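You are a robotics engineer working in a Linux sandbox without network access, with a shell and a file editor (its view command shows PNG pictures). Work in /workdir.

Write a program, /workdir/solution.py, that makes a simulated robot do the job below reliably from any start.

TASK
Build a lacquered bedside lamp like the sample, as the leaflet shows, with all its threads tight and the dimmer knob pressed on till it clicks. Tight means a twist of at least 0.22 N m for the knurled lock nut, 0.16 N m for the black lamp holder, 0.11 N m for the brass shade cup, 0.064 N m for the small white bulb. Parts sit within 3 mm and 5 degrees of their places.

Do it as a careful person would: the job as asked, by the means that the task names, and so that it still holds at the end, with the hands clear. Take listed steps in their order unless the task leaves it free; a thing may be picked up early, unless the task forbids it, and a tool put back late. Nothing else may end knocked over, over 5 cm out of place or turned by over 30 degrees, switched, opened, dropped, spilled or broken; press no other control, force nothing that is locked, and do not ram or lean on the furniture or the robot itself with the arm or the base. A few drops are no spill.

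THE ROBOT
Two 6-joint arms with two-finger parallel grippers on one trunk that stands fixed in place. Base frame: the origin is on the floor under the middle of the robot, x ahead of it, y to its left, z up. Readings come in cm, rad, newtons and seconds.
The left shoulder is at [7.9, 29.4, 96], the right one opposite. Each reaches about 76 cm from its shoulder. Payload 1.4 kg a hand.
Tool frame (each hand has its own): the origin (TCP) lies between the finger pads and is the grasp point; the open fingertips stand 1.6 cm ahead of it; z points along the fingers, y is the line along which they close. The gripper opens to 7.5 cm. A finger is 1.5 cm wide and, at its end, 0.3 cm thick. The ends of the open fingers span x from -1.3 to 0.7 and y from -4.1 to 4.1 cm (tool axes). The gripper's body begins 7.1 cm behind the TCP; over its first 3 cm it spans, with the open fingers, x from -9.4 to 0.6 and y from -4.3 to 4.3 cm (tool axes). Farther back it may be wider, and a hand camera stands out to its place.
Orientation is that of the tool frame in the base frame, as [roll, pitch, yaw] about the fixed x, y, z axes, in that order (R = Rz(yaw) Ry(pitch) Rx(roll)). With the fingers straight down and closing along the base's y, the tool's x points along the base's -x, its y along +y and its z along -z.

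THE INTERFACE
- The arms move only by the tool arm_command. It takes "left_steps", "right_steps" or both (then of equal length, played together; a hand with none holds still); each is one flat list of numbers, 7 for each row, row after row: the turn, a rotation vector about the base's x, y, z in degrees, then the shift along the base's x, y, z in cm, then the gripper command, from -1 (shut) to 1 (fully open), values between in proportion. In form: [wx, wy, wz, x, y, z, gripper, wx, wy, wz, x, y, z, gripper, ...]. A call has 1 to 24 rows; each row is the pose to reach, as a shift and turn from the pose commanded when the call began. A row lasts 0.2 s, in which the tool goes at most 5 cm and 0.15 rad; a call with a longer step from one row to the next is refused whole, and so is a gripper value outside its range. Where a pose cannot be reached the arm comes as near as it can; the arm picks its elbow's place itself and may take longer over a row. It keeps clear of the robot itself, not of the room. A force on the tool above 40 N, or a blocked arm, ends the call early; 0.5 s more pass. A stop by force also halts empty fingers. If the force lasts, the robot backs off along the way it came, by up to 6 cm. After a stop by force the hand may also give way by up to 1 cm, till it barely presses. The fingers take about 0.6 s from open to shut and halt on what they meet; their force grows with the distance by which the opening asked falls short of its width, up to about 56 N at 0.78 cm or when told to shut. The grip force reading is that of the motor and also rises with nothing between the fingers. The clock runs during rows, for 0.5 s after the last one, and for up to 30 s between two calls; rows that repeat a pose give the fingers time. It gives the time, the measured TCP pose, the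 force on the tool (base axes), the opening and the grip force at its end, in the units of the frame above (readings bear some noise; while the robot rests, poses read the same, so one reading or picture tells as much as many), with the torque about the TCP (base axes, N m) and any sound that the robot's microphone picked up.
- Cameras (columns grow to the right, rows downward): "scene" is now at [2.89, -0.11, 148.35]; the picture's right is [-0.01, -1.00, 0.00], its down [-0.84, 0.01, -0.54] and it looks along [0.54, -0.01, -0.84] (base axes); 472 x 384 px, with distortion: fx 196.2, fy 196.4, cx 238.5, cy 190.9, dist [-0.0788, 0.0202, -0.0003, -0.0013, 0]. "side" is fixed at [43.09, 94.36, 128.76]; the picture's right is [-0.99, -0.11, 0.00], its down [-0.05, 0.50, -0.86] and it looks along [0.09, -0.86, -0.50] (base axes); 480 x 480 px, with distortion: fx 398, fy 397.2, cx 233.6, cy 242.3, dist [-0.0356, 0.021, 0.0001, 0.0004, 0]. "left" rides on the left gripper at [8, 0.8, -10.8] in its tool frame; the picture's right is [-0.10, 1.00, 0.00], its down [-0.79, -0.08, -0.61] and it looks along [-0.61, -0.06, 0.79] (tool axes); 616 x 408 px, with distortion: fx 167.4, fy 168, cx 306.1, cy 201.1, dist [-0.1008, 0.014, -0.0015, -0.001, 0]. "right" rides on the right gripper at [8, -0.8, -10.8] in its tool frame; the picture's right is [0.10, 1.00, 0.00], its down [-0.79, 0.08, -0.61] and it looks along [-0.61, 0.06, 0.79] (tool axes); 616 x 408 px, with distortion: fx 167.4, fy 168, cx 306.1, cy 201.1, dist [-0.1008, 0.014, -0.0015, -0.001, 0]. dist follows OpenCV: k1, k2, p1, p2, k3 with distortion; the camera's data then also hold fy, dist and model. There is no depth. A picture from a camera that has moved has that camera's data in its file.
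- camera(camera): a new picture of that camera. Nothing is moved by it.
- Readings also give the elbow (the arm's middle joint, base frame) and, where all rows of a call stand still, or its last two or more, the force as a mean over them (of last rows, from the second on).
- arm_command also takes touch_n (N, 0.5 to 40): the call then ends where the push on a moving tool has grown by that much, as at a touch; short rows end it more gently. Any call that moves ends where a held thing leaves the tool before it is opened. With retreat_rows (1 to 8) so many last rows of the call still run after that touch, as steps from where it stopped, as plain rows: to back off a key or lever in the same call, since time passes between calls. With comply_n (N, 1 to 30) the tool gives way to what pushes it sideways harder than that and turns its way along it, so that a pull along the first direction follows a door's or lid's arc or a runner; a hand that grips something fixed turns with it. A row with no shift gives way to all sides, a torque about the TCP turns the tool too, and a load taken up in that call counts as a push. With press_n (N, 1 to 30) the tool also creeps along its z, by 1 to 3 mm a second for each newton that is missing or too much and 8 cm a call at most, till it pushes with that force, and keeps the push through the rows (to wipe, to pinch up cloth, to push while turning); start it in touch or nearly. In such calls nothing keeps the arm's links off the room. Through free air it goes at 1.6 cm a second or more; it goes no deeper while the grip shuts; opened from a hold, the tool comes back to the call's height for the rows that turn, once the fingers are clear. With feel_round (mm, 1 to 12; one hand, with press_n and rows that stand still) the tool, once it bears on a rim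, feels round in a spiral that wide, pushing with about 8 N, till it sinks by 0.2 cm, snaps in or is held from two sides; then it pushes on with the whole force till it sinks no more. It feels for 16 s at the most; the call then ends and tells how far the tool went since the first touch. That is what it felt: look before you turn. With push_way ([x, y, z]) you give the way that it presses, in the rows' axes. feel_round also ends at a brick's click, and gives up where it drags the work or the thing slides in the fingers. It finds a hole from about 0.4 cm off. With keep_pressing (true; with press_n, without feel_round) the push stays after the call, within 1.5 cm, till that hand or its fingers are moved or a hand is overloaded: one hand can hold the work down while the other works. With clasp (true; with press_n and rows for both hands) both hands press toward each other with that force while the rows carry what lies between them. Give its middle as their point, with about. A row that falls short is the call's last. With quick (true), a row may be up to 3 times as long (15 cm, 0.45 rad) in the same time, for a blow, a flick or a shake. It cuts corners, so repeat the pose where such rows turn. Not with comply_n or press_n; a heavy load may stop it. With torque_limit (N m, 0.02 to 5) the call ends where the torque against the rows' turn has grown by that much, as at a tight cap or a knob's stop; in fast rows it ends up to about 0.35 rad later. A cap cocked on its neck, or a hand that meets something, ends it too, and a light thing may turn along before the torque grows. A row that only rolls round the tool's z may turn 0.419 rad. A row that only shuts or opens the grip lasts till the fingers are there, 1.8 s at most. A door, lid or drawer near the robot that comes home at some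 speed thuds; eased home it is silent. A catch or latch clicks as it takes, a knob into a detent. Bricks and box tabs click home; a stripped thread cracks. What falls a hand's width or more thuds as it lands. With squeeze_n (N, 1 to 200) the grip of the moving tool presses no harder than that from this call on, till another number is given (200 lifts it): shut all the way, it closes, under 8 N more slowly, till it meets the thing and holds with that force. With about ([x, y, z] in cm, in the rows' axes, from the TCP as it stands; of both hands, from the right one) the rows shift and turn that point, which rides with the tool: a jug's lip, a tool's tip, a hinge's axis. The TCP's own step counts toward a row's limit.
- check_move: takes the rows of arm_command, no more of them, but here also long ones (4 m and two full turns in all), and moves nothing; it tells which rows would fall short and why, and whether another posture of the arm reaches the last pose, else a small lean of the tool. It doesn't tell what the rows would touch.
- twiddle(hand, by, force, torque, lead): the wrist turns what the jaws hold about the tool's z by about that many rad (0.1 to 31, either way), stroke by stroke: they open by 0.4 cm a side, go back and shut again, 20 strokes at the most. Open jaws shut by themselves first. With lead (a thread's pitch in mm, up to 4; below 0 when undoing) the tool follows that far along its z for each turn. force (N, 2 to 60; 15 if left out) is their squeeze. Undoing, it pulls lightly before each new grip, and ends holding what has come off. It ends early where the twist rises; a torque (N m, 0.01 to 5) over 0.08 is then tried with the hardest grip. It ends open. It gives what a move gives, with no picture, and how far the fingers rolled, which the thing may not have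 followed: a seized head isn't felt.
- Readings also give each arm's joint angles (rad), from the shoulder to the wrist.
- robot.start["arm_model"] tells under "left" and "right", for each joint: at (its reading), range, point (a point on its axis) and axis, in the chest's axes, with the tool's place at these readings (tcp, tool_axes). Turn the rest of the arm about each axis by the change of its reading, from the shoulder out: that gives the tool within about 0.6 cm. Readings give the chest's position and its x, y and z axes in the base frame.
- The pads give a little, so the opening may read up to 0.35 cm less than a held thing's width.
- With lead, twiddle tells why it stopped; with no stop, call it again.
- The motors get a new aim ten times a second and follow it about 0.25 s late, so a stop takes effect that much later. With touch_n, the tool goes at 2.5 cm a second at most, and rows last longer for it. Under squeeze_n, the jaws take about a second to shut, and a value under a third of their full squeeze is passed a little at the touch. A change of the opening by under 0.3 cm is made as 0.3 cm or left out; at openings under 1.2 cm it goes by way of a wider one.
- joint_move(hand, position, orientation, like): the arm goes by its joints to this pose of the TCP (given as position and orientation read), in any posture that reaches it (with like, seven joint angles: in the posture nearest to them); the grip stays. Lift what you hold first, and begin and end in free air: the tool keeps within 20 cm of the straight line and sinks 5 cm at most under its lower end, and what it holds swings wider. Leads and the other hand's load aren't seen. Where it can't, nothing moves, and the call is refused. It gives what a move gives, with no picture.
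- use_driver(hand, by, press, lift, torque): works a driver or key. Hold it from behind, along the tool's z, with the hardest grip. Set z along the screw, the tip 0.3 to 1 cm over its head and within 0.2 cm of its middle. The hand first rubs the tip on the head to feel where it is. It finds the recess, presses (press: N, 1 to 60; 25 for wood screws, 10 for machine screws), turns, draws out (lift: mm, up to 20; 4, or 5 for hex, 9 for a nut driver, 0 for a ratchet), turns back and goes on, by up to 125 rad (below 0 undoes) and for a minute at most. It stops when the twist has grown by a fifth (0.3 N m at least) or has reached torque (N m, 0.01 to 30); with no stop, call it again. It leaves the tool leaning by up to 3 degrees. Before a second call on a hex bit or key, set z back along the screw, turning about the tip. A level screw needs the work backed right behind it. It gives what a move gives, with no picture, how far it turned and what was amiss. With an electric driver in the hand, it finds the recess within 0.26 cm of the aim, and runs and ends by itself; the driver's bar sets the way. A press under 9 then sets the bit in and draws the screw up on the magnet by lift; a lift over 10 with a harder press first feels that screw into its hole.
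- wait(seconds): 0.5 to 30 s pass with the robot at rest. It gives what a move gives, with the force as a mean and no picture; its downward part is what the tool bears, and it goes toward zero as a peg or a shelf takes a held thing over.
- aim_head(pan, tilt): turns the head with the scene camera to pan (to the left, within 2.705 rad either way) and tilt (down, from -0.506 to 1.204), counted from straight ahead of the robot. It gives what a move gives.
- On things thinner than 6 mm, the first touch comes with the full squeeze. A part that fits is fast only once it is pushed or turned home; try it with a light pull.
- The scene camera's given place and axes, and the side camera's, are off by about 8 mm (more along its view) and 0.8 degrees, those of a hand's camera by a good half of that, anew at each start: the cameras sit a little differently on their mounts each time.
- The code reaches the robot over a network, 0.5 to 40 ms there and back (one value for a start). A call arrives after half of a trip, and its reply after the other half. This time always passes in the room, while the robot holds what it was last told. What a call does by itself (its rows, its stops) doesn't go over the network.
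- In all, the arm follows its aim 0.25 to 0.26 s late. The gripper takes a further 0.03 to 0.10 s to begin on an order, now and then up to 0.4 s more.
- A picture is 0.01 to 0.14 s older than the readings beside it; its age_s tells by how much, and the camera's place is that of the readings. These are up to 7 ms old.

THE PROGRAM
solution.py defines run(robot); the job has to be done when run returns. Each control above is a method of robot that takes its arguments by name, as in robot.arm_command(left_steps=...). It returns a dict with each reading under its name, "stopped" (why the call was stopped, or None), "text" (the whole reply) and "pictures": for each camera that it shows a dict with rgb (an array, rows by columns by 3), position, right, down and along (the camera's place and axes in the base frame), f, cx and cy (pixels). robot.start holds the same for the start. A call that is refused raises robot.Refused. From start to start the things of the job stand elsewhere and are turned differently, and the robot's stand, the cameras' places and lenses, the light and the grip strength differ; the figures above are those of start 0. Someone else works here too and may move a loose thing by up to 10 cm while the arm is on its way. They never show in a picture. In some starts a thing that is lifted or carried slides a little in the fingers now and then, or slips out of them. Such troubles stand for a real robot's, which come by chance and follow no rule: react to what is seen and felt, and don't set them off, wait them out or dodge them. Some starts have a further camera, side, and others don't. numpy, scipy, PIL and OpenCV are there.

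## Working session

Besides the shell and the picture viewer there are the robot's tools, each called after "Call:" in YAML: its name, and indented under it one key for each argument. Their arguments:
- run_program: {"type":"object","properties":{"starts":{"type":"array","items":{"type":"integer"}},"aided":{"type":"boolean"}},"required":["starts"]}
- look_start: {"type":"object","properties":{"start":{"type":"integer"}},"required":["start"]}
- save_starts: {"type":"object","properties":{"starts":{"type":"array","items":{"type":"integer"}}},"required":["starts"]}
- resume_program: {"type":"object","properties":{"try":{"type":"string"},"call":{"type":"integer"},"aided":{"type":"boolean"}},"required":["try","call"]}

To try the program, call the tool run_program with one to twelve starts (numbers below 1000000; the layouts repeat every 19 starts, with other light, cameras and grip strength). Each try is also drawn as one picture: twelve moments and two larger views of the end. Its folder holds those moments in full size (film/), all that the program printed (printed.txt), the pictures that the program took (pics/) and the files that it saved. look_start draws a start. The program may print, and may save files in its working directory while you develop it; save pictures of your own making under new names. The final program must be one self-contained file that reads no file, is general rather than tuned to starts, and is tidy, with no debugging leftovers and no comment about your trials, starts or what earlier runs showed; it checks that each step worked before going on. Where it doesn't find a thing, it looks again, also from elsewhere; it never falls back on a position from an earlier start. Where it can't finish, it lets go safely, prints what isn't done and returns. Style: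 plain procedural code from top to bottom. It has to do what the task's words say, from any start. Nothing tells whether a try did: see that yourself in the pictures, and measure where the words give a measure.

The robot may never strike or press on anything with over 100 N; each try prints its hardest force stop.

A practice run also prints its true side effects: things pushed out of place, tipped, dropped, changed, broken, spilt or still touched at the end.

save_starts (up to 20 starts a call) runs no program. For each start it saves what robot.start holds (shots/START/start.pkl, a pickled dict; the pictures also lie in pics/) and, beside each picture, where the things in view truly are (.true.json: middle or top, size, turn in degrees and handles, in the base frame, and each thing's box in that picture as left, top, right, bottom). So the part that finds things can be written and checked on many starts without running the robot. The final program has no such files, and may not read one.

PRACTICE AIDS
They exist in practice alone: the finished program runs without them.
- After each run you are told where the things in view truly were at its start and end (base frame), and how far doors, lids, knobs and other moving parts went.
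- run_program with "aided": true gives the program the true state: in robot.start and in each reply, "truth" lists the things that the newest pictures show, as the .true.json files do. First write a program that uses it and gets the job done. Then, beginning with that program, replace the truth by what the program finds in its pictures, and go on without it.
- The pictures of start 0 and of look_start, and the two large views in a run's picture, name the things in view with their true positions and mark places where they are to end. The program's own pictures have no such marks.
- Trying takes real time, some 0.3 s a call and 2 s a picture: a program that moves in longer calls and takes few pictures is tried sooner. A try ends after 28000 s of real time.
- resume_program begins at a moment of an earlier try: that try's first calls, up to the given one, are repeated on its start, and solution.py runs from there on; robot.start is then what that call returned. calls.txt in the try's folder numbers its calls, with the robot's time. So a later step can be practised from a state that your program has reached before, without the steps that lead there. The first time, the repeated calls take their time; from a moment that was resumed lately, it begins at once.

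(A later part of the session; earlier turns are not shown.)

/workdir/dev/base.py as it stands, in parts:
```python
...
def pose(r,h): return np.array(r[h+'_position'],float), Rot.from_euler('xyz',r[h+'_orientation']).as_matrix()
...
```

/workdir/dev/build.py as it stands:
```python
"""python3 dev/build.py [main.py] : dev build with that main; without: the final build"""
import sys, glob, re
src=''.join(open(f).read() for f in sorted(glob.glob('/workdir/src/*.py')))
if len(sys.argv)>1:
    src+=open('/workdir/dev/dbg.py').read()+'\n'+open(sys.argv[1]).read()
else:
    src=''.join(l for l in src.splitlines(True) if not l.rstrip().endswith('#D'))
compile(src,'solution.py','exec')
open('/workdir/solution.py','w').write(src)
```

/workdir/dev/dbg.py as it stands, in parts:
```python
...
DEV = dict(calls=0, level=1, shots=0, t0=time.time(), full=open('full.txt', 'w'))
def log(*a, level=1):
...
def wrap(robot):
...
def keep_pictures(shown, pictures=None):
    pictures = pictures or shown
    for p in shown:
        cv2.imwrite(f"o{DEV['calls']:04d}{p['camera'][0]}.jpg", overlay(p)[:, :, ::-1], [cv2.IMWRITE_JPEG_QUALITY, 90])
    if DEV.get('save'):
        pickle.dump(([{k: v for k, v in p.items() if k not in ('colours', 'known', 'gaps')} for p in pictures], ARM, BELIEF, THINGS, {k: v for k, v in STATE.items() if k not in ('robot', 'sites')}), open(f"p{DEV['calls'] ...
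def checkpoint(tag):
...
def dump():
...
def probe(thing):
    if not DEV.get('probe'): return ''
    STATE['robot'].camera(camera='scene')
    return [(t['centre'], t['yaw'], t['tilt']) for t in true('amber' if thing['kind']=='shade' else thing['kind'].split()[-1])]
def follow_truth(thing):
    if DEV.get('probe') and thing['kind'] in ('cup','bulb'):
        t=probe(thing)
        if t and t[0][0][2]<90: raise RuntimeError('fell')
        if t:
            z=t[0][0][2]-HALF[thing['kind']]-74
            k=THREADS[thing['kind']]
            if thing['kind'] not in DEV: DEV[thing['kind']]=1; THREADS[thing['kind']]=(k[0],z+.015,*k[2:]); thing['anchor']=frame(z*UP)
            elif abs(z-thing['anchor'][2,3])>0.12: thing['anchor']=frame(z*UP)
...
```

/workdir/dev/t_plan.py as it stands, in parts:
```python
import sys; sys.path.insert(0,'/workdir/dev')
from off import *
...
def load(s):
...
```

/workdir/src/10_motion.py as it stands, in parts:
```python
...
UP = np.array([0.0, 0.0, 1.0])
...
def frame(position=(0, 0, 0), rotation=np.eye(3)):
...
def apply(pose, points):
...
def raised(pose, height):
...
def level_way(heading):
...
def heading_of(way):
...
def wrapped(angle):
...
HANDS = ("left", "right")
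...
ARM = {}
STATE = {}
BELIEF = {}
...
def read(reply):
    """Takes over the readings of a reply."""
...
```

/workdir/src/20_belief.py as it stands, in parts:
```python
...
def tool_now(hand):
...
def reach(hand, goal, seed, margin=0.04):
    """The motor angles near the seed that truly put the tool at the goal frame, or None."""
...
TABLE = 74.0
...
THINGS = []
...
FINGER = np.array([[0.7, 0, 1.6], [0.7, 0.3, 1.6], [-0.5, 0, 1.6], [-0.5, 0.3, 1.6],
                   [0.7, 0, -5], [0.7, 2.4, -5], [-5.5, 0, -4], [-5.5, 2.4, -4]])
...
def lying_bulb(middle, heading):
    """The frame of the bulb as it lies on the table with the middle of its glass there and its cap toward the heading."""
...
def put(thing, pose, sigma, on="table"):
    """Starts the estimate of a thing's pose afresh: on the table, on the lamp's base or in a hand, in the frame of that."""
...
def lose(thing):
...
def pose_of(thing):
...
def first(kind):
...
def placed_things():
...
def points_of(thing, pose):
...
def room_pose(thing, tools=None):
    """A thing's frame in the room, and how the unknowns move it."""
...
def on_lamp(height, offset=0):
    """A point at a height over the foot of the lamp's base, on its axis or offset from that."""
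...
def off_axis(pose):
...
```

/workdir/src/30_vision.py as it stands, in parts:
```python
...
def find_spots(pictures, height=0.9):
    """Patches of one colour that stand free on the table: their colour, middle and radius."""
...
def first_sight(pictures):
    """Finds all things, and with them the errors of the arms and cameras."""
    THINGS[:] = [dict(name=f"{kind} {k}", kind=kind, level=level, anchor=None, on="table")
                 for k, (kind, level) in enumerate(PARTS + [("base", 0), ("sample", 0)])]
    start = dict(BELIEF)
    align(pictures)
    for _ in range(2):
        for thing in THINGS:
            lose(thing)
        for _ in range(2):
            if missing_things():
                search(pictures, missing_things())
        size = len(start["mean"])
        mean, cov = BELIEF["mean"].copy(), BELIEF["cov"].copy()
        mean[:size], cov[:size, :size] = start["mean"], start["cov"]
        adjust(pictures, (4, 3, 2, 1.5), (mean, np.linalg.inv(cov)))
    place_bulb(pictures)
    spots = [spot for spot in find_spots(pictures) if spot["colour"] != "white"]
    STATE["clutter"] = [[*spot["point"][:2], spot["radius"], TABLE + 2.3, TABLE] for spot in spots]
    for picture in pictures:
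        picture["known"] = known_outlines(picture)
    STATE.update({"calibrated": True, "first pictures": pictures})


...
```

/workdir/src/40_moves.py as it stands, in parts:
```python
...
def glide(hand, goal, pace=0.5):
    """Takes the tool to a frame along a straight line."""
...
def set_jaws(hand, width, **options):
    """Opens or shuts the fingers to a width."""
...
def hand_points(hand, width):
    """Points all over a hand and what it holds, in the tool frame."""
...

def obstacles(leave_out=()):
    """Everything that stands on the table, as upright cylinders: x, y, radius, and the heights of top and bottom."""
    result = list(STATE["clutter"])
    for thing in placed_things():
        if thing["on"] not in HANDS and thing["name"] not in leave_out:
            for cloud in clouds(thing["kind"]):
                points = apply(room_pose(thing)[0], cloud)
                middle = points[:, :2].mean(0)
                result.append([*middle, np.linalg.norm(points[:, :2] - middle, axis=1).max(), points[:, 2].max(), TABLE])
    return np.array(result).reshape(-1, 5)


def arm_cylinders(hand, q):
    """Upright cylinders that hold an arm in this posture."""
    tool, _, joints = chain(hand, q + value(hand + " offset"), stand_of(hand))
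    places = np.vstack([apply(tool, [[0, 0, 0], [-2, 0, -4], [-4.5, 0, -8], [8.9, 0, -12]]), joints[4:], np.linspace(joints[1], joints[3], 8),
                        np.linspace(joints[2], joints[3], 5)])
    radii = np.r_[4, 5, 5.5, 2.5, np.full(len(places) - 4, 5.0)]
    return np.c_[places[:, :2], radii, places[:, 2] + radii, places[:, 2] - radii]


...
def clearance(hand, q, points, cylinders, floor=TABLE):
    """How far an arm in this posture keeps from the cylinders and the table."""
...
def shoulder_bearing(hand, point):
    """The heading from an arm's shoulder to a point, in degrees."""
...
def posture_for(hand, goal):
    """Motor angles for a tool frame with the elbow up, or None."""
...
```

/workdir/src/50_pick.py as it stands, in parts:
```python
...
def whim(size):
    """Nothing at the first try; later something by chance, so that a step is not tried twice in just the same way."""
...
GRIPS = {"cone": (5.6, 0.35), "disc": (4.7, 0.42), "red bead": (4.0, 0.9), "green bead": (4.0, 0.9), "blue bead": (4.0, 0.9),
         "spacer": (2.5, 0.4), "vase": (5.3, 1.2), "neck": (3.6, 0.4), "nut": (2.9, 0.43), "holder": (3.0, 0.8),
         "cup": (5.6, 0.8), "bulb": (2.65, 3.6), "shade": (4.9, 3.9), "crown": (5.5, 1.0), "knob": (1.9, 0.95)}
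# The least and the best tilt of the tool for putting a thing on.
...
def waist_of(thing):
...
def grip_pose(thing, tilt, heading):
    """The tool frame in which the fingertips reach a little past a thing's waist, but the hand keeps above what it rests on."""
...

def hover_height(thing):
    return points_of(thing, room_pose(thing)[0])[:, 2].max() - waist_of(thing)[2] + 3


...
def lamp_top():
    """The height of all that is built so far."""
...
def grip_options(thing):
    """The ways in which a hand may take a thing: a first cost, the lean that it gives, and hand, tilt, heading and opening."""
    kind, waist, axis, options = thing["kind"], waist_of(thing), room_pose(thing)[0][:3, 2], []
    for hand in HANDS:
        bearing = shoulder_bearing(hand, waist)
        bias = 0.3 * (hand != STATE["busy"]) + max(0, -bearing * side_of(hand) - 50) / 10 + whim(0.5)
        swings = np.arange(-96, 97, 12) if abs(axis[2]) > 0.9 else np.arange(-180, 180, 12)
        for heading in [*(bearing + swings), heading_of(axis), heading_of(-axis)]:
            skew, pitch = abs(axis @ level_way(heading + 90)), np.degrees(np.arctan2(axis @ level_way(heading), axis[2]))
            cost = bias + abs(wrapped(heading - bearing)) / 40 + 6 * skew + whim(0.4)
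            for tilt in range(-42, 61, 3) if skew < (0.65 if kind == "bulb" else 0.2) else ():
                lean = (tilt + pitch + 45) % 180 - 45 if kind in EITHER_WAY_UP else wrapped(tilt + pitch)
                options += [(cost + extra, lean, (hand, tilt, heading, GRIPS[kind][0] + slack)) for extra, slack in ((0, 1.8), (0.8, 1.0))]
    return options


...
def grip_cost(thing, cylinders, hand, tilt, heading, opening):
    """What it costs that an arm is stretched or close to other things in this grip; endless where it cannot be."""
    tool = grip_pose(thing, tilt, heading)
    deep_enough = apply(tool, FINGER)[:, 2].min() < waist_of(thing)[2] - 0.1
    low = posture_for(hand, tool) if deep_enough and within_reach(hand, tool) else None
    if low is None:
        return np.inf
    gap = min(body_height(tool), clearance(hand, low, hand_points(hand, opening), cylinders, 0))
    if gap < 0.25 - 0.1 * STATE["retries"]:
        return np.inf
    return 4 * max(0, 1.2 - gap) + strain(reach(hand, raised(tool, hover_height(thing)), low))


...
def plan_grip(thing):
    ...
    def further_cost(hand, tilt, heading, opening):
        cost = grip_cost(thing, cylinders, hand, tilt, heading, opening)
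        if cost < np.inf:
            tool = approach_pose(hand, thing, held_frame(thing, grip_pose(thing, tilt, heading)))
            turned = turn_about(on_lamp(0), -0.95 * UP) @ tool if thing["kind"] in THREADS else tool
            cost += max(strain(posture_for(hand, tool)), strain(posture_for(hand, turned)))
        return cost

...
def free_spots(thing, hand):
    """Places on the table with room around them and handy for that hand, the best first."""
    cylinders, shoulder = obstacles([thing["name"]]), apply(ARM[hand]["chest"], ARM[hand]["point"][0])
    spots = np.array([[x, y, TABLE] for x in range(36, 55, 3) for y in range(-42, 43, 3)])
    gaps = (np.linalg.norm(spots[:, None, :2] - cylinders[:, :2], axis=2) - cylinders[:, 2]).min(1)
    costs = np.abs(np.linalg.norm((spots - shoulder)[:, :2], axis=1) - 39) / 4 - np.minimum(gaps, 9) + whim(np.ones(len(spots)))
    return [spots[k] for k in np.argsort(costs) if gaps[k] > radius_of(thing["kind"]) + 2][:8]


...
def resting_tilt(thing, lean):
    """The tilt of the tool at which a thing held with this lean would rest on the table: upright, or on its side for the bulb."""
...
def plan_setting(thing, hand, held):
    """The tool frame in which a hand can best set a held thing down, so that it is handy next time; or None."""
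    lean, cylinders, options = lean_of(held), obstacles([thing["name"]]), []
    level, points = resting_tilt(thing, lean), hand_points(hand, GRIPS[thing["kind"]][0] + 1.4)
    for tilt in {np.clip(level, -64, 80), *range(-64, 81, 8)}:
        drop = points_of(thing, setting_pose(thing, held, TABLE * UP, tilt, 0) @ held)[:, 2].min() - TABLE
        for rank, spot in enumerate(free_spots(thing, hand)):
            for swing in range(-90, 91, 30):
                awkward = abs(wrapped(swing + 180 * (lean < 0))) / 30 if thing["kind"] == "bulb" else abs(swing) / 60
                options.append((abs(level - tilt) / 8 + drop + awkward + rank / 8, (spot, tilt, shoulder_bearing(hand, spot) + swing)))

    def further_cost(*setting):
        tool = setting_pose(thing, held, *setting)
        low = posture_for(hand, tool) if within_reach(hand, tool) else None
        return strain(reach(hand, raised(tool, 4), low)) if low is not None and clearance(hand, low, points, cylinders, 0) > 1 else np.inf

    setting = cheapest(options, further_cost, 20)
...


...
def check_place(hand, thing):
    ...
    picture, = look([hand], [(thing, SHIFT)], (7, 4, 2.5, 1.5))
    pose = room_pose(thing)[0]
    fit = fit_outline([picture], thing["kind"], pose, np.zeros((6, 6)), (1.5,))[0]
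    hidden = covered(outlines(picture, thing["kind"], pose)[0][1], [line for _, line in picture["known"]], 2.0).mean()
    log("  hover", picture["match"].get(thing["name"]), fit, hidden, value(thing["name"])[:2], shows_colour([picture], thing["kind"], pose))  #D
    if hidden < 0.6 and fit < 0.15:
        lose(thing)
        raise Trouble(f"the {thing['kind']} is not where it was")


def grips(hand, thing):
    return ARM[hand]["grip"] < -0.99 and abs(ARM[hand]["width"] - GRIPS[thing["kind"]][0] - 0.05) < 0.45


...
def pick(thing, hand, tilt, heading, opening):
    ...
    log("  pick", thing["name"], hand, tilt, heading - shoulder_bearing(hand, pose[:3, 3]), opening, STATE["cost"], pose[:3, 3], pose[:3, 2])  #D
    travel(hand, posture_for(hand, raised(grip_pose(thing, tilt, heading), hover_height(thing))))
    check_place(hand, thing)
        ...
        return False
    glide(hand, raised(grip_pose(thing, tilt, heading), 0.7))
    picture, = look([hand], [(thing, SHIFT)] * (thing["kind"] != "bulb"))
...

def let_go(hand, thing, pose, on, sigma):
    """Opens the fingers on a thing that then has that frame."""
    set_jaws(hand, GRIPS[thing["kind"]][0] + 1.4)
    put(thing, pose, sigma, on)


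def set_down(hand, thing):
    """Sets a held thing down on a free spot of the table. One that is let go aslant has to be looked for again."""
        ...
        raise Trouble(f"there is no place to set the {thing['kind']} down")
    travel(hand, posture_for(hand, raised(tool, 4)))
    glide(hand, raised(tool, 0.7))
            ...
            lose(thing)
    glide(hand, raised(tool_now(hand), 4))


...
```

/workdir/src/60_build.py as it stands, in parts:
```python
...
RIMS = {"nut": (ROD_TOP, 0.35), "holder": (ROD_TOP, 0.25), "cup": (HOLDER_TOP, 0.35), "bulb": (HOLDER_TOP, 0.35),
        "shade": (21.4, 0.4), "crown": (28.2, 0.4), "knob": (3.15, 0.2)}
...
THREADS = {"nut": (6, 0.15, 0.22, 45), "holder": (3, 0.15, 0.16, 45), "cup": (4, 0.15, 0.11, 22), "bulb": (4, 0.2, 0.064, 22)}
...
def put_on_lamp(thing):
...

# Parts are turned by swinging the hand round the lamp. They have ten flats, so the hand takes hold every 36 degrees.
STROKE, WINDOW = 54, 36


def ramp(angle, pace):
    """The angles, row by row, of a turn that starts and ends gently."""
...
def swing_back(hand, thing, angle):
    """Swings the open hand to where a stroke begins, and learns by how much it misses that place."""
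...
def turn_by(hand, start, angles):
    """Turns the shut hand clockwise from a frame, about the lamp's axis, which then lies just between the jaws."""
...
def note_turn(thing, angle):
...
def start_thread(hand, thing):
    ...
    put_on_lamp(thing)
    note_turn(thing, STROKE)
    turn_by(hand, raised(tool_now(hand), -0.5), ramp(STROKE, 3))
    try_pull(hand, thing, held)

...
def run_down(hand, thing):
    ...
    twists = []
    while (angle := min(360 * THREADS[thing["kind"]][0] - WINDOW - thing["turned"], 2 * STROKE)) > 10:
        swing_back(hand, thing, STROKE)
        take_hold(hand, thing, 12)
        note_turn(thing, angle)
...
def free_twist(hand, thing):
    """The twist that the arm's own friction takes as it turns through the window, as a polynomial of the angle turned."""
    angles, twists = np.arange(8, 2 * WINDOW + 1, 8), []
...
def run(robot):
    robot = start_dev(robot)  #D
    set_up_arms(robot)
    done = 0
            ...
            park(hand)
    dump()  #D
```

```bash
cd /workdir && python3 - <<'E'
def sub(path, old, new):
    s=open(path).read()
    assert s.count(old)>=1, (path, old)
    open(path,'w').write(s.replace(old,new))
B='src/60_build.py'
sub(B,'''# Parts are turned by swinging the hand round the lamp. They have ten flats, so the hand takes hold every 36 degrees.
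STROKE, WINDOW = 54, 36
''','''# Parts are turned by swinging the hand round the lamp, up to 54 degrees either way. It takes hold on their flats, 36 degrees apart.
SWING, FLAT = 54, 36
''')
sub(B,'''    note_turn(thing, STROKE)
    turn_by(hand, raised(tool_now(hand), -0.5), ramp(STROKE, 3))
''','''    note_turn(thing, FLAT)
    turn_by(hand, raised(tool_now(hand), -0.5), ramp(FLAT, 3))
''')
sub(B,'''    while (angle := min(360 * THREADS[thing["kind"]][0] - WINDOW - thing["turned"], 2 * STROKE)) > 10:
        swing_back(hand, thing, STROKE)
''','''    while (left := 360 * THREADS[thing["kind"]][0] - FLAT - thing["turned"]) > 10:
        begin = SWING - (SWING + thing["turned"]) % FLAT
        angle = min(left, begin + SWING)
        swing_back(hand, thing, begin)
''')
sub(B,'WINDOW','FLAT')
sub(B,'as it turns through the window','as it turns by two flats')
sub('src/50_pick.py','-0.95 * UP','-np.radians(FLAT) * UP')
E
cat > /tmp/b.py <<'E'
import sys; sys.path.insert(0,'/workdir/dev')
from t_plan import *
def why(s,kind,upto):
    load(s)
    for t in THINGS[:upto]: t['turned']=9999; put_on_lamp(t)
    t=first(kind); cyl=obstacles([t['name']]); w=waist_of(t); ax=room_pose(t)[0][:3,2]
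    print(s,kind,w,ax, 'near',[c.round(1).tolist() for c in cyl if np.linalg.norm(c[:2]-w[:2])<14 and c[3]<90 or c[2]>6])
    for hand in HANDS:
        b=shoulder_bearing(hand,w)
        for sw in range(-48,49,12):
            row=[]
            for tilt in (42,45,48,51,54,57,60):
                tool=grip_pose(t,tilt,b+sw); d=np.linalg.norm(apply(tool,[-4,0,-13])-apply(ARM[hand]["chest"],ARM[hand]["point"][1]))
                q=posture_for(hand,tool)
                row.append(f"{d:.1f}"+('    -     ' if q is None else f" e{q[2]:.2f} g{clearance(hand,q,hand_points(hand,GRIPS[kind][0]+1),cyl,0):.1f}")+(' ' if apply(tool, FINGER)[:, 2].min() < w[2] - 0.1 else '^'))
            print(hand[0],sw,f"skew{abs(ax@level_way(b+sw+90)):.2f}",*row)
why(4,'neck',9); why(9,'bulb',13)
E
python3 /tmp/b.py
```

```text
4 neck [68.685  3.166 74.4  ] [ 0. -0.  1.] near [[81.3, -22.5, 8.0, 76.3, 74.0], [54.3, 0.4, 6.8, 76.5, 74.0], [68.9, -45.4, 6.8, 76.5, 74.0]]
l -48 skew0.00 62.8    -       62.4    -       62.1    -       61.8    -       61.5    -       61.1    -     ^ 60.8    -     ^
l -36 skew0.00 61.9    -       61.4    -       60.9    -       60.5    -       60.1    -       59.7    -     ^ 59.2 e0.46 g2.5^
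l -24 skew0.00 61.1    -       60.6    -       60.0    -       59.6    -       59.1 e0.55 g-0.8  58.6 e0.72 g-0.8^ 58.0 e0.84 g-0.8^
l -12 skew0.00 60.7    -       60.1    -       59.5    -       59.0 e0.59 g-0.2  58.4 e0.76 g-1.0  57.9 e0.88 g-1.1^ 57.3 e0.98 g-1.1^
l 0 skew0.00 60.5    -       59.9    -       59.3 e0.37 g0.4  58.7 e0.66 g-0.4  58.2 e0.81 g-1.0  57.6 e0.93 g-1.1^ 57.0 e1.02 g-1.1^
l 12 skew0.00 60.7    -       60.0    -       59.5    -       58.9 e0.59 g-0.5  58.4 e0.76 g-1.2  57.8 e0.88 g-1.2^ 57.2 e0.98 g-1.2^
l 24 skew0.00 61.1    -       60.5    -       60.0    -       59.5    -       59.0 e0.56 g-2.7  58.5 e0.72 g-2.7^ 58.0 e0.84 g-2.7^
l 36 skew0.00 61.8    -       61.3    -       60.9    -       60.4    -       60.1    -       59.6    -     ^ 59.1 e0.47 g-4.2^
l 48 skew0.00 62.7    -       62.3    -       62.0    -       61.7    -       61.4    -       61.0    -     ^ 60.7    -     ^
r -48 skew0.00 66.6    -       66.2    -       65.9    -       65.6    -       65.3    -       65.0    -     ^ 64.6    -     ^
r -36 skew0.00 65.6    -       65.2    -       64.7    -       64.3    -       63.9    -       63.5    -     ^ 63.0    -     ^
r -24 skew0.00 64.9    -       64.3    -       63.8    -       63.3    -       62.9    -       62.3    -     ^ 61.8 e0.48 g-4.1^
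r -12 skew0.00 64.5    -       63.8    -       63.2    -       62.7    -       62.2    -       61.6 e0.57 g-3.2^ 61.0 e0.73 g-3.2^
r 0 skew0.00 64.3    -       63.6    -       63.0    -       62.5    -       61.9 e0.39 g-1.5  61.3 e0.64 g-1.6^ 60.7 e0.79 g-1.5^
r 12 skew0.00 64.4    -       63.7    -       63.2    -       62.6    -       62.1    -       61.5 e0.56 g-1.1^ 60.9 e0.73 g-1.2^
r 24 skew0.00 64.8    -       64.2    -       63.7    -       63.2    -       62.7    -       62.1    -     ^ 61.6 e0.47 g1.2^
r 36 skew0.00 65.5    -       64.9    -       64.5    -       64.1    -       63.6    -       63.2    -     ^ 62.7    -     ^
r 48 skew0.00 66.3    -       65.9    -       65.6    -       65.3    -       65.0    -       64.6    -     ^ 64.2    -     ^
9 bulb [65.262 -8.454 75.3  ] [ 0.105 -0.995  0.   ] near [[63.5, -6.9, 0.8, 76.3, 74.0], [49.0, 5.3, 6.8, 76.5, 74.0], [63.6, -40.7, 6.8, 76.5, 74.0]]
l -48 skew0.05 65.1    -       64.7    -       64.3    -       64.0    -       63.7    -       63.4    -       63.1    -     ^
l -36 skew0.26 64.2    -       63.7    -       63.2    -       62.8    -       62.4    -       62.0    -       61.5    -     ^
l -24 skew0.45 63.5    -       62.9    -       62.3    -       61.8    -       61.4    -       60.9    -       60.4 e0.45 g-5.6^
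l -12 skew0.63 63.0    -       62.4    -       61.8    -       61.3    -       60.7    -       60.2 e0.54 g-5.6  59.7 e0.71 g-5.4^
l 0 skew0.78 62.9    -       62.2    -       61.6    -       61.1    -       60.5 e0.34 g-4.6  60.0 e0.63 g-4.5  59.4 e0.78 g-4.2^
l 12 skew0.89 63.0    -       62.4    -       61.8    -       61.3    -       60.8    -       60.3 e0.54 g-2.4  59.7 e0.71 g-2.2^
l 24 skew0.97 63.5    -       62.9    -       62.4    -       61.9    -       61.4    -       61.0    -       60.4 e0.44 g-1.0^
l 36 skew1.00 64.2    -       63.7    -       63.2    -       62.8    -       62.4    -       62.1    -       61.6    -     ^
l 48 skew0.99 65.1    -       64.7    -       64.4    -       64.1    -       63.8    -       63.5    -       63.1    -     ^
r -48 skew0.83 57.6    -       57.2    -       56.9 e0.46 g0.4  56.6 e0.63 g-0.3  56.3 e0.75 g-1.0  56.0 e0.84 g-1.1  55.6 e0.92 g-1.1^
r -36 skew0.93 56.7 e0.59 g0.7  56.2 e0.76 g0.6  55.7 e0.88 g0.5  55.3 e0.98 g0.1  54.9 e1.06 g-0.7  54.6 e1.13 g-0.7  54.1 e1.19 g-0.7^
r -24 skew0.98 56.0 e0.83 g0.6  55.4 e0.96 g0.6  54.9 e1.06 g0.5  54.4 e1.15 g0.1  53.9 e1.22 g-0.7  53.5 e1.29 g-0.7  52.9 e1.35 g-0.9^
r -12 skew1.00 55.5 e0.93 g0.3  54.9 e1.05 g0.2  54.3 e1.15 g0.2  53.8 e1.23 g0.1  53.3 e1.31 g-0.7  52.8 e1.37 g-0.7  52.2 e1.43 g-0.9^
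r 0 skew0.97 55.4 e0.97 g-0.2  54.7 e1.08 g-0.2  54.1 e1.18 g-0.2  53.6 e1.26 g-0.2  53.1 e1.33 g-0.2  52.6 e1.40 g-0.2  52.0 e1.46 g-0.2^
r 12 skew0.90 55.5 e0.93 g-0.3  54.9 e1.05 g-0.3  54.3 e1.15 g-0.4  53.8 e1.23 g-0.4  53.3 e1.31 g-0.5  52.8 e1.37 g-0.4  52.2 e1.43 g0.4^
r 24 skew0.79 56.0 e0.82 g-0.3  55.4 e0.95 g-0.3  54.9 e1.05 g-0.4  54.4 e1.14 g-0.4  54.0 e1.22 g-0.5  53.5 e1.28 g-0.4  53.0 e1.34 g0.1^
r 36 skew0.64 56.7 e0.57 g-0.4  56.2 e0.75 g-0.4  55.8 e0.87 g-0.3  55.4 e0.97 g-0.3  55.0 e1.05 g-0.3  54.6 e1.12 g-0.3  54.2 e1.18 g-0.3^
r 48 skew0.47 57.6    -       57.3    -       56.9 e0.40 g-0.5  56.6 e0.61 g-0.5  56.4 e0.73 g-0.4  56.1 e0.82 g-0.4  55.7 e0.90 g-0.3^
```

```bash
cd /workdir && cat > /tmp/b.py <<'E'
import sys; sys.path.insert(0,'/workdir/dev')
from t_plan import *
load(4)
for t in THINGS[:9]: t['turned']=9999; put_on_lamp(t)
t=first('neck'); cyl=obstacles([t['name']]); w=waist_of(t); hand='left'; b=shoulder_bearing(hand,w)
print(ARM[hand]['range'])
for tilt in (47,48,49,50,51):
    tool=grip_pose(t,tilt,b); q=posture_for(hand,tool)
    print(tilt,q,[None if r is None else r.round(2) for r in [reach(hand,raised(tool,h),q) for h in (1,2,3,4)]], grip_cost(t,cyl,hand,tilt,b,5.4))
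for s in range(13):
    load(s)
    print(s,[(np.round(c[:3],1).tolist(),t['kind']) for c in STATE['clutter'] for t in placed_things() if np.linalg.norm(points_of(t,pose_of(t))[:,:2]-c[:2],axis=1).min()<c[2]+2.5])
E
python3 /tmp/b.py
```

```text
[[-2.583  3.019]
 [-1.536  2.059]
 [ 0.035  3.054]
 [-1.536  1.536]
 [ 0.035  3.107]
 [-2.059  2.059]]
47 None [None, None, None, None] inf
48 [0.406 1.516 0.37  0.41  1.566 0.026] [array([0.41, 1.5 , 0.37, 0.43, 1.57, 0.03]), array([0.41, 1.48, 0.36, 0.46, 1.57, 0.03]), array([0.41, 1.48, 0.32, 0.49, 1.57, 0.03]), None] inf
49 [0.406 1.454 0.509 0.316 1.566 0.026] [array([0.41, 1.43, 0.51, 0.33, 1.57, 0.03]), array([0.41, 1.42, 0.51, 0.36, 1.57, 0.03]), array([0.41, 1.4 , 0.49, 0.38, 1.57, 0.03]), array([0.41, 1.39, 0.48, 0.41, 1.57, 0.03])] inf
50 [0.406 1.417 0.595 0.249 1.566 0.026] [array([0.41, 1.4 , 0.6 , 0.27, 1.57, 0.03]), array([0.41, 1.38, 0.59, 0.29, 1.57, 0.03]), array([0.41, 1.36, 0.59, 0.31, 1.57, 0.03]), array([0.41, 1.35, 0.58, 0.34, 1.57, 0.03])] inf
51 [0.406 1.39  0.662 0.191 1.566 0.026] [array([0.41, 1.37, 0.66, 0.21, 1.57, 0.03]), array([0.41, 1.35, 0.66, 0.23, 1.57, 0.03]), array([0.41, 1.33, 0.66, 0.25, 1.57, 0.03]), array([0.41, 1.32, 0.65, 0.28, 1.57, 0.03])] inf
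0 [([77.6, -44.9, 0.9], 'sample'), ([78.8, -45.5, 1.7], 'sample'), ([51.6, 26.3, 1.1], 'vase'), ([46.1, 42.7, 1.0], 'disc'), ([44.3, 46.2, 0.8], 'disc'), ([40.3, 33.3, 0.7], 'disc')]
1 [([79.5, -50.4, 4.0], 'sample'), ([64.2, 40.2, 2.2], 'disc'), ([51.8, -16.2, 1.0], 'crown'), ([40.0, 17.0, 2.4], 'disc')]
2 [([66.8, -41.9, 3.1], 'sample'), ([72.9, -50.7, 1.3], 'sample'), ([75.0, -51.4, 2.6], 'sample'), ([67.4, -42.3, 3.5], 'sample'), ([56.9, -31.4, 0.6], 'shade'), ([51.4, -17.4, 3.0], 'cup'), ([42.7, 26.8, 0.7], 'vase'), ([42.2, 45.5, 2.4], 'disc'), ([35.1, 37.5, 2.1], 'disc')]
3 [([71.8, -51.3, 1.2], 'sample'), ([37.9, -33.7, 3.3], 'holder'), ([71.6, -50.5, 1.0], 'sample'), ([59.8, -29.9, 0.8], 'neck'), ([54.8, -1.4, 2.2], 'base'), ([51.2, 22.3, 2.0], 'disc'), ([49.5, 38.8, 2.4], 'disc'), ([38.3, 15.0, 0.8], 'spacer'), ([37.8, -33.7, 3.6], 'holder'), ([34.2, -16.7, 1.3], 'cup'), ([31.4, 5.1, 1.0], 'vase')]
4 [([77.6, -49.7, 1.5], 'sample'), ([55.2, 12.3, 2.4], 'disc'), ([51.1, 24.5, 0.7], 'vase'), ([48.2, -43.7, 1.3], 'bulb')]
5 [([69.5, -45.7, 2.2], 'sample'), ([76.5, -54.9, 0.6], 'sample'), ([76.5, -54.6, 0.9], 'sample'), ([56.4, 33.4, 2.4], 'disc'), ([45.6, 33.8, 0.8], 'spacer'), ([42.4, 10.4, 2.6], 'disc'), ([39.1, -21.6, 0.9], 'bulb')]
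6 [([47.1, 3.7, 4.3], 'base'), ([65.3, -44.8, 0.6], 'sample'), ([46.1, 5.5, 2.3], 'base'), ([66.3, -44.6, 2.5], 'sample'), ([48.8, -26.5, 1.2], 'cup'), ([49.7, -30.0, 2.1], 'cup'), ([47.0, 3.7, 4.6], 'base'), ([32.4, -7.3, 0.7], 'knob'), ([32.1, 23.3, 0.9], 'disc'), ([29.2, 28.7, 1.2], 'disc'), ([29.4, 6.7, 1.1], 'cone')]
7 [([72.1, -45.1, 0.8], 'sample'), ([71.9, -44.5, 0.8], 'sample'), ([71.6, -46.1, 2.5], 'sample'), ([60.0, 19.7, 1.7], 'disc'), ([51.4, -16.4, 2.0], 'cup'), ([38.5, 55.0, 0.8], 'vase'), ([36.0, 13.0, 1.1], 'red bead'), ([28.7, 28.1, 0.8], 'disc')]
8 [([48.4, 4.4, 3.2], 'base'), ([66.3, -44.5, 0.7], 'sample'), ([66.4, -45.6, 2.3], 'sample'), ([47.1, 6.1, 4.7], 'base'), ([40.9, 22.5, 1.4], 'disc'), ([37.5, 32.5, 1.3], 'vase'), ([32.4, 12.4, 2.3], 'disc'), ([30.9, -9.5, 1.4], 'cup')]
9 [([72.4, -44.4, 0.9], 'sample'), ([38.1, -28.2, 3.3], 'neck'), ([71.8, -43.9, 0.7], 'sample'), ([72.9, -44.5, 1.6], 'sample'), ([63.5, -6.9, 0.8], 'bulb'), ([47.5, -29.4, 3.1], 'cup'), ([38.0, -28.1, 3.7], 'neck'), ([33.8, 17.9, 2.3], 'disc')]
10 [([70.5, -43.4, 0.6], 'sample'), ([64.6, -40.0, 2.0], 'sample'), ([72.4, -50.9, 1.2], 'sample'), ([38.0, -33.2, 3.3], 'bulb'), ([72.0, -50.2, 1.2], 'sample'), ([69.9, -46.0, 5.9], 'sample'), ([51.7, 15.4, 1.1], 'cone'), ([48.7, 46.7, 1.0], 'vase'), ([37.7, 24.0, 2.3], 'disc'), ([38.0, -33.2, 3.6], 'bulb'), ([35.0, -13.0, 1.6], 'cup'), ([35.0, -13.0, 1.6], 'knob'), ([32.3, 34.9, 2.3], 'disc')]
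11 [([73.2, -44.5, 0.8], 'sample'), ([72.7, -43.9, 0.9], 'sample'), ([73.3, -44.7, 2.0], 'sample'), ([61.7, 39.0, 2.5], 'disc'), ([52.8, -20.0, 1.1], 'shade'), ([52.8, -20.0, 1.1], 'crown'), ([54.4, 2.8, 2.4], 'base'), ([51.1, 25.1, 1.7], 'disc'), ([43.0, 15.3, 0.8], 'nut'), ([43.6, -12.1, 3.1], 'cup'), ([40.7, 46.9, 1.6], 'vase')]
12 [([72.1, -51.8, 1.2], 'sample'), ([71.7, -51.1, 0.9], 'sample'), ([74.6, -51.9, 3.9], 'sample'), ([43.0, 15.7, 2.3], 'disc'), ([36.8, 8.7, 1.0], 'disc'), ([36.0, 30.8, 1.3], 'vase'), ([35.8, 5.6, 1.2], 'disc')]
```

```bash
cd /workdir && python3 - <<'E'
def sub(path, old, new):
    s=open(path).read()
    assert s.count(old)>=1, (path, old)
    open(path,'w').write(s.replace(old,new))
P='src/50_pick.py'
sub(P,'''def hover_height(thing):
    return points_of(thing, room_pose(thing)[0])[:, 2].max() - waist_of(thing)[2] + 3
''','''def drawn_up(tool, height):
    """A frame that is higher, and a little drawn back to spare the arm's reach."""
    return frame(height * (UP - 0.25 * tool[:3, 2] * [1, 1, 0])) @ tool


def hover_pose(thing, tool):
    return drawn_up(tool, points_of(thing, room_pose(thing)[0])[:, 2].max() - waist_of(thing)[2] + 3)
''')
sub(P,'reach(hand, raised(tool, hover_height(thing)), low)','reach(hand, hover_pose(thing, tool), low)')
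sub(P,'raised(grip_pose(thing, tilt, heading), hover_height(thing))','hover_pose(thing, grip_pose(thing, tilt, heading))')
sub(P,'raised(grip_pose(thing, tilt, heading), 0.7)','drawn_up(grip_pose(thing, tilt, heading), 0.7)')
sub(P,'''    pose = room_pose(thing)[0]
    height = on_lamp(lamp_top() + 1.5)[2] - pose[2, 3] if off_axis(pose) < 2 else 4
    glide(hand, raised(tool_now(hand), max(height, 0.5)))
''','''    pose, tool = room_pose(thing)[0], tool_now(hand)
    glide(hand, raised(tool, max(on_lamp(lamp_top() + 1.5)[2] - pose[2, 3], 0.5)) if off_axis(pose) < 2 else drawn_up(tool, 4))
''')
sub(P,'reach(hand, raised(tool, 4), low)','reach(hand, drawn_up(tool, 4), low)')
sub(P,'posture_for(hand, raised(tool, 4))','posture_for(hand, drawn_up(tool, 4))')
sub(P,'''    glide(hand, raised(tool_now(hand), 4))
''','''    glide(hand, drawn_up(tool_now(hand), 4))
''')
sub(P,'''    if gap < 0.25 - 0.1 * STATE["retries"]:
        return np.inf
    return 4 * max(0, 1.2 - gap) +''','''    if gap < -0.1 - 0.05 * STATE["retries"]:
        return np.inf
    return 4 * max(0, 1.2 - gap) + 30 * max(0, 0.3 - gap) +''')
sub(P,'''            cost = bias + abs(wrapped(heading - bearing)) / 40 + 6 * skew + whim(0.4)
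            for tilt in range(-42, 61, 3) if skew < (0.65 if kind == "bulb" else 0.2) else ():
''','''            cost = bias + abs(wrapped(heading - bearing)) / 40 + 4 * skew + 8 * skew ** 2 + whim(0.4)
            width = GRIPS[kind][0] + 4 * skew ** 2
            for tilt in [*range(-42, 42, 4), *range(42, 61, 2)] if skew < 0.2 or kind == "bulb" else ():
''')
sub(P,'''(hand, tilt, heading, GRIPS[kind][0] + slack))''','''(hand, tilt, heading, min(width + slack, 7.5)))''')
sub(P,'"bulb": (2.65, 3.6)','"bulb": (2.65, 3.3)')
sub(P,'''    return ARM[hand]["grip"] < -0.99 and abs(ARM[hand]["width"] - GRIPS[thing["kind"]][0] - 0.05) < 0.45
''','''    """Whether the shut fingers have the thing between them. The lying bulb may also be taken by its ends."""
    spare = 3.5 if thing["kind"] == "bulb" and thing["on"] != "base" else 0.5
    return -0.4 < ARM[hand]["width"] - GRIPS[thing["kind"]][0] < spare
''')
sub(P,'''    set_jaws(hand, GRIPS[thing["kind"]][0] + 1.4)
    put(thing, pose, sigma, on)
''','''    set_jaws(hand, GRIPS[thing["kind"]][0] + 1.4)
    put(thing, pose, sigma, on)
''')
s=open(P).read()
a=s.index('def let_go'); b=s.index('def set_down')
s=s[:a]+s[b:]
s=s.replace('''    pose = room_pose(thing)[0]
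    if thing["kind"] == "bulb":
        let_go(hand, thing, lying_bulb(waist_of(thing), np.radians(heading_of(-pose[:3, 2]))), "table", [0] * 6)
    else:
        let_go(hand, thing, frame([*pose[:2, 3], TABLE]), "table", [0.2, 0.2, 0, 0, 0, 0])
        if pose[2, 2] < 0.95 or pose[2, 3] > TABLE + 1.5:
            lose(thing)
''','''    pose, waist = room_pose(thing)[0], waist_of(thing)
    set_jaws(hand, ARM[hand]["width"] + 1.4)
    if thing["kind"] == "bulb":
        put(thing, lying_bulb(waist, np.radians(heading_of(-pose[:3, 2]))), [0] * 6)
    elif pose[2, 2] > 0.95 and pose[2, 3] < TABLE + 1.5:
        put(thing, frame([*pose[:2, 3], TABLE]), [0.2, 0.2, 0, 0, 0, 0])
    else:
        lose(thing)
''')
s=s.replace('''    level, points = resting_tilt(thing, lean), hand_points(hand, GRIPS[thing["kind"]][0] + 1.4)
''','''    level, points, spots = resting_tilt(thing, lean), hand_points(hand, GRIPS[thing["kind"]][0] + 1.4), free_spots(thing, hand)
''').replace('enumerate(free_spots(thing, hand))','enumerate(spots)')
open(P,'w').write(s)
V='src/30_vision.py'
sub(V,'''    spots = [spot for spot in find_spots(pictures) if spot["colour"] != "white"]
    STATE["clutter"] = [[*spot["point"][:2], spot["radius"], TABLE + 2.3, TABLE] for spot in spots]
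''','''    known = obstacles()
    STATE["clutter"] = [[*spot["point"][:2], spot["radius"], TABLE + 2.3, TABLE] for spot in find_spots(pictures)
                        if spot["colour"] != "white" and room_around(spot["point"], known) > 1.5]
''')
M='src/40_moves.py'
s=open(M).read()
a=s.index('def obstacles'); b=s.index('def arm_cylinders')
ob=s[a:b]
s=s[:a]+s[b:]
open(M,'w').write(s)
s=open('src/20_belief.py').read()
s+='\n\n'+ob+'''def room_around(point, cylinders):
    return (np.linalg.norm(point[:2] - cylinders[:, :2], axis=1) - cylinders[:, 2]).min(initial=99)
'''
open('src/20_belief.py','w').write(s)
sub(P,'''    gaps = (np.linalg.norm(spots[:, None, :2] - cylinders[:, :2], axis=2) - cylinders[:, 2]).min(1)
''','''    gaps = np.array([room_around(spot, cylinders) for spot in spots])
''')
E
cat > /tmp/b.py <<'E'
import sys; sys.path.insert(0,'/workdir/dev')
from t_plan import *
for s in range(13):
    load(s); cl=STATE['clutter']; STATE['clutter']=[]; k=obstacles(); STATE['clutter']=[c for c in cl if room_around(np.array(c),k)>1.5]
    print(s,[np.round(c[:3]).astype(int).tolist() for c in STATE['clutter'] if c[0]<76 and abs(c[1])<56])
    pickle.dump((ARM,BELIEF,THINGS,dict(STATE)),open(f'/workdir/dev/st{s}.pkl','wb'))
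E
python3 /tmp/b.py
export OMP_NUM_THREADS=1 OPENBLAS_NUM_THREADS=1; (python3 dev/t_plan.py 0 1 2 3 4 5 6 > /tmp/a.txt 2>&1 & python3 dev/t_plan.py 7 8 9 10 11 12 > /tmp/b.txt 2>&1; wait); cat /tmp/a.txt /tmp/b.txt | sed 's/ [a-z ]\{3,4\}:[lr]42\/0//g'
```

```text
0 [[43, -29, 3], [43, -29, 4]]
1 [[43, -34, 2], [44, -34, 3], [21, 0, 1], [20, -18, 1], [44, -34, 4]]
2 [[74, -51, 1], [39, -34, 3], [73, -51, 1], [73, 34, 1], [75, -51, 3], [71, 42, 1], [39, -33, 4]]
3 [[72, 25, 1], [72, -51, 1], [38, -34, 3], [72, -51, 1], [72, 25, 1], [75, -53, 3], [70, 35, 1], [69, 43, 1], [38, -34, 4]]
4 [[43, -33, 3], [43, -33, 4]]
5 [[42, -39, 3], [41, -37, 2], [42, -39, 4]]
6 [[73, 28, 1], [76, 16, 5], [65, -45, 1], [32, -29, 3], [75, 39, 1], [74, 29, 2], [76, 16, 5], [66, -45, 2], [32, -28, 4]]
7 [[75, 31, 1], [39, -29, 2], [72, -45, 1], [38, -29, 3], [72, -45, 1], [72, -46, 2], [38, -29, 4]]
8 [[71, 17, 4], [67, 29, 1], [68, 16, 1], [66, -45, 1], [33, -28, 3], [76, 14, 1], [71, 17, 4], [67, 29, 1], [66, 39, 1], [66, 47, 1], [66, -46, 2], [33, -28, 4]]
9 [[74, 32, 1], [72, -44, 1], [38, -28, 3], [72, -44, 1], [73, 42, 1], [72, 51, 1], [73, -45, 2], [38, -28, 4]]
10 [[72, -51, 1], [38, -33, 3], [72, -50, 1], [38, -33, 4]]
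11 [[74, 32, 1], [73, -44, 1], [39, -29, 3], [73, -44, 1], [73, 43, 1], [72, 51, 1], [73, -45, 2], [39, -28, 4]]
12 [[73, 27, 1], [72, -52, 1], [38, -34, 3], [72, -51, 1], [74, 45, 1], [73, 37, 1], [73, 27, 2], [75, -52, 4], [38, -34, 4]]
0 [55.  4.] neck:l44/0 hold:r50/0 cup:r52/0 bulb:r-14/-12 shad:r54/0 crow:r52/0 knob:r50/0 c1.3 2 1
1 [55. -0.] vase:[SHIFT vase l56/-12 [70. -0.]->[45.  33.  74.1] z1.00]l42/0 nut:l44/0 hold:r48/-7 cup:r50/0 bulb:[SHIFT bulb r6/-19 [ 52. -37.]->[ 40.8 -11.8  75.4] z0.00]r-14/90 shad:r52/0 crow:l48/0 knob:r50/0 c1.3 4 2
2 [50. -0.] disc:l42/24 red :l38/0 bulb:[SHIFT bulb r2/15 [ 36. -25.]->[ 48.9 -21.2  75.4] z0.00]r-10/90(2.8) shad:r52/0 crow:r48/0 knob:r50/0 c1.3 1 0
3 [49. -0.] spac:l42/-12 blue:l42/-36 neck:r34/0 nut:r42/-60 cup:r42/-24 bulb:r-14/-120(4.1) shad:r52/0 crow:r48/0 knob:l50/0 c1.3 2 0
4 [54.  0.] neck:l52/-12 hold:r44/-24n cup:r48/0 bulb:r-14/-88 shad:r52/0 crow:r48/0 knob:r50/0 c1.3 2 1
5 [53. -5.] vase:l42/36 neck:r42/-36 nut:r46/0(3.8) hold:l46/0 cup:r42/12 bulb:r-14/-115(3.0) shad:r52/0 crow:r48/0 knob:r50/-12 c1.3 2 1
6 [44.  5.] cone:l42/-24 disc:l42/48 spac:l42/24 disc:l42/-84 neck:l42/-12 bulb:r-10/108(3.6) shad:r52/-48 crow:r48/12 knob:r50/0 c1.3 3 1
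7 [49.  5.] spac:l42/-36 disc:l42/48 bulb:[SHIFT bulb r2/-20 [ 39. -20.]->[ 41.  -45.1  75.4] z0.00]r-14/90(2.7) shad:r52/0 crow:l48/0 knob:r50/-24 c1.3 1 0
8 [44.  5.] spac:l42/48 spac:l42/-22 nut:r42/24 cup:r42/36 bulb:[SHIFT bulb r-10/0 [ 28. -21.]->[ 43.3 -18.   75.4] z0.00]r-14/90 shad:r52/0 crow:l48/0 knob:r50/0 c1.3 2 0
9 [49.  5.] disc:l42/-31 neck:r42/-48 cup:r44/12 bulb:[SHIFT bulb r54/48 [65. -8.]->[ 46.  -38.8  75.4] z0.00]r-14/-90 shad:r52/0 crow:r48/0 knob:r50/0 c1.3 5 4
10 [49.  0.] spac:l42/48 disc:l42/48 bulb:[SHIFT bulb r18/0 [ 41. -26.]->[ 47.1 -45.2  75.4] z0.00]r-14/90 shad:r52/0 crow:r48/0 knob:r50/0 c1.3 1 0
11 [49.  5.] spac:l42/-24 bulb:r-10/-14 shad:r52/0 crow:r48/-12 knob:r50/-36 c1.3 1 0
12 [49. -1.] cone:l42/-12 gree:l42/48 blue:l42/-36 neck:r34/0 hold:r42/-12 bulb:[SHIFT bulb r2/-37 [ 49. -17.]->[ 43.3 -18.   75.4] z0.00]r-14/90(2.8) shad:r52/0 crow:r48/0 knob:r50/0 c1.3 3 1
```

```bash
cd /workdir && df -h . | tail -1 && du -sh runs && python3 - <<'E'
def sub(path, old, new):
    s=open(path).read()
    assert s.count(old)>=1, (path, old)
    open(path,'w').write(s.replace(old,new))
sub('src/50_pick.py','for swing in range(-90, 91, 30):','for swing in range(-120, 121, 30):')
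sub('src/60_build.py','''    robot = start_dev(robot)  #D
''','')
sub('src/60_build.py','''    dump()  #D
''','')
sub('dev/dbg.py',"not in ('robot', 'sites')","not in ('robot', 'sites', 'first pictures', 'fits')")
s=open('dev/dbg.py').read()
s=s[:s.index('def follow_truth')]
s=s.replace("""    if not DEV.get('probe'): return ''""","""    if not DEV.get('probe') or thing['kind'] not in RIMS: return ''""")
open('dev/dbg.py','w').write(s)
E
cat > dev/m5.py <<'E'
full_run = run
def run(robot):
    robot = wrap(robot); DEV['save'] = True; DEV['level'] = 0; DEV['probe'] = bool(robot.start.get('truth'))
    try: full_run(robot)
    finally:
        log('end', STATE['reply']['t'], 'real', round(time.time() - DEV['t0']), level=0); dump()
E
cat > dev/names.py <<'E'
"""undefined and unused names in solution.py"""
import ast, builtins, sys, symtable
src=open('/workdir/solution.py').read(); tree=ast.parse(src)
top=symtable.symtable(src,'s','exec'); defined={s.get_name() for s in top.get_symbols() if s.is_assigned() or s.is_imported() or s.is_namespace()}
used=set()
def walk(t):
    for s in t.get_symbols():
        if s.is_global() and s.is_referenced() or t is top and s.is_referenced():
            used.add(s.get_name())
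            if s.get_name() not in defined and not hasattr(builtins,s.get_name()): print('UNDEFINED',s.get_name(),'in',t.get_name())
        elif t is not top and s.is_local() and s.get_name() in defined: print('shadow',s.get_name(),'in',t.get_name())
        if t is not top and s.is_local() and s.is_assigned() and not s.is_referenced() and s.get_name()!='_' and not any(s.get_name() in c.get_identifiers() for c in t.get_children()): print('unused local',s.get_name(),'in',t.get_name())
    for c in t.get_children(): walk(c)
walk(top); print('unused',sorted(defined-used))
sig={n.name:n for n in tree.body if isinstance(n,ast.FunctionDef)}
for n in ast.walk(tree):
    if isinstance(n,ast.Call) and isinstance(n.func,ast.Name) and n.func.id in sig and not any(isinstance(a,ast.Starred) for a in n.args):
        a=sig[n.func.id].args; k=len(n.args)+len([x for x in n.keywords if x.arg in [y.arg for y in a.args]])
        if k<len(a.args)-len(a.defaults) or (k>len(a.args) and not a.vararg): print('ARGS',n.func.id,n.lineno)
E
python3 dev/build.py && python3 dev/names.py; wc solution.py; python3 dev/build.py dev/m5.py && python3 dev/names.py | grep -v "shadow\|unused"
```

```text
/dev/vda        252G  6.5G   75G   8% /
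3.5G	runs
shadow x in project
shadow y in project
unused local tool in free_view
unused local joint in links
shadow x in links
shadow y in links
shadow z in links
unused local hue in colour_masks
unused local coloured in colour_masks
shadow colour in find_spots
unused local spot in align
shadow other in align
shadow run in outline
shadow reach in find_edges
shadow reach in measure
shadow reach in compare
shadow reach in trust
shadow reach in adjust
shadow colour in colour_share
unused local distance in hiding
unused local lowest in hiding
shadow colour in hiding
shadow reach in fit_outline
shadow reach in genexpr
shadow colour in colour_votes
unused local flat in find_fallen
unused local free in find_fallen
unused local floor in find_fallen
shadow other in genexpr
unused local known in first_sight
shadow a in sweep
unused local shift in glide
unused local twist in glide
unused local command in sink
unused local middle in wiggle
shadow a in spread
shadow is_clear in find_way
shadow a in is_clear
shadow a in travel
shadow x in side_pose
shadow y in side_pose
shadow z in side_pose
unused local cost in grip_options
unused local width in grip_options
unused local lean in grip_options
unused local least in plan_grip
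unused local best in plan_grip
unused local cylinders in free_spots
shadow x in free_spots
shadow y in free_spots
unused local picture in pick
unused local picture in swing_back
unused local axis in turn_by
shadow twists in run_down
shadow twists in free_twist
shadow twists in tighten
unused local per_newton in press_home
unused ['half_width', 'run']
ARGS is_clear 1127
ARGS is_clear 1133
ARGS is_clear 1133
 2009 11483 92806 solution.py
ARGS is_clear 1137
ARGS is_clear 1143
ARGS is_clear 1143
```

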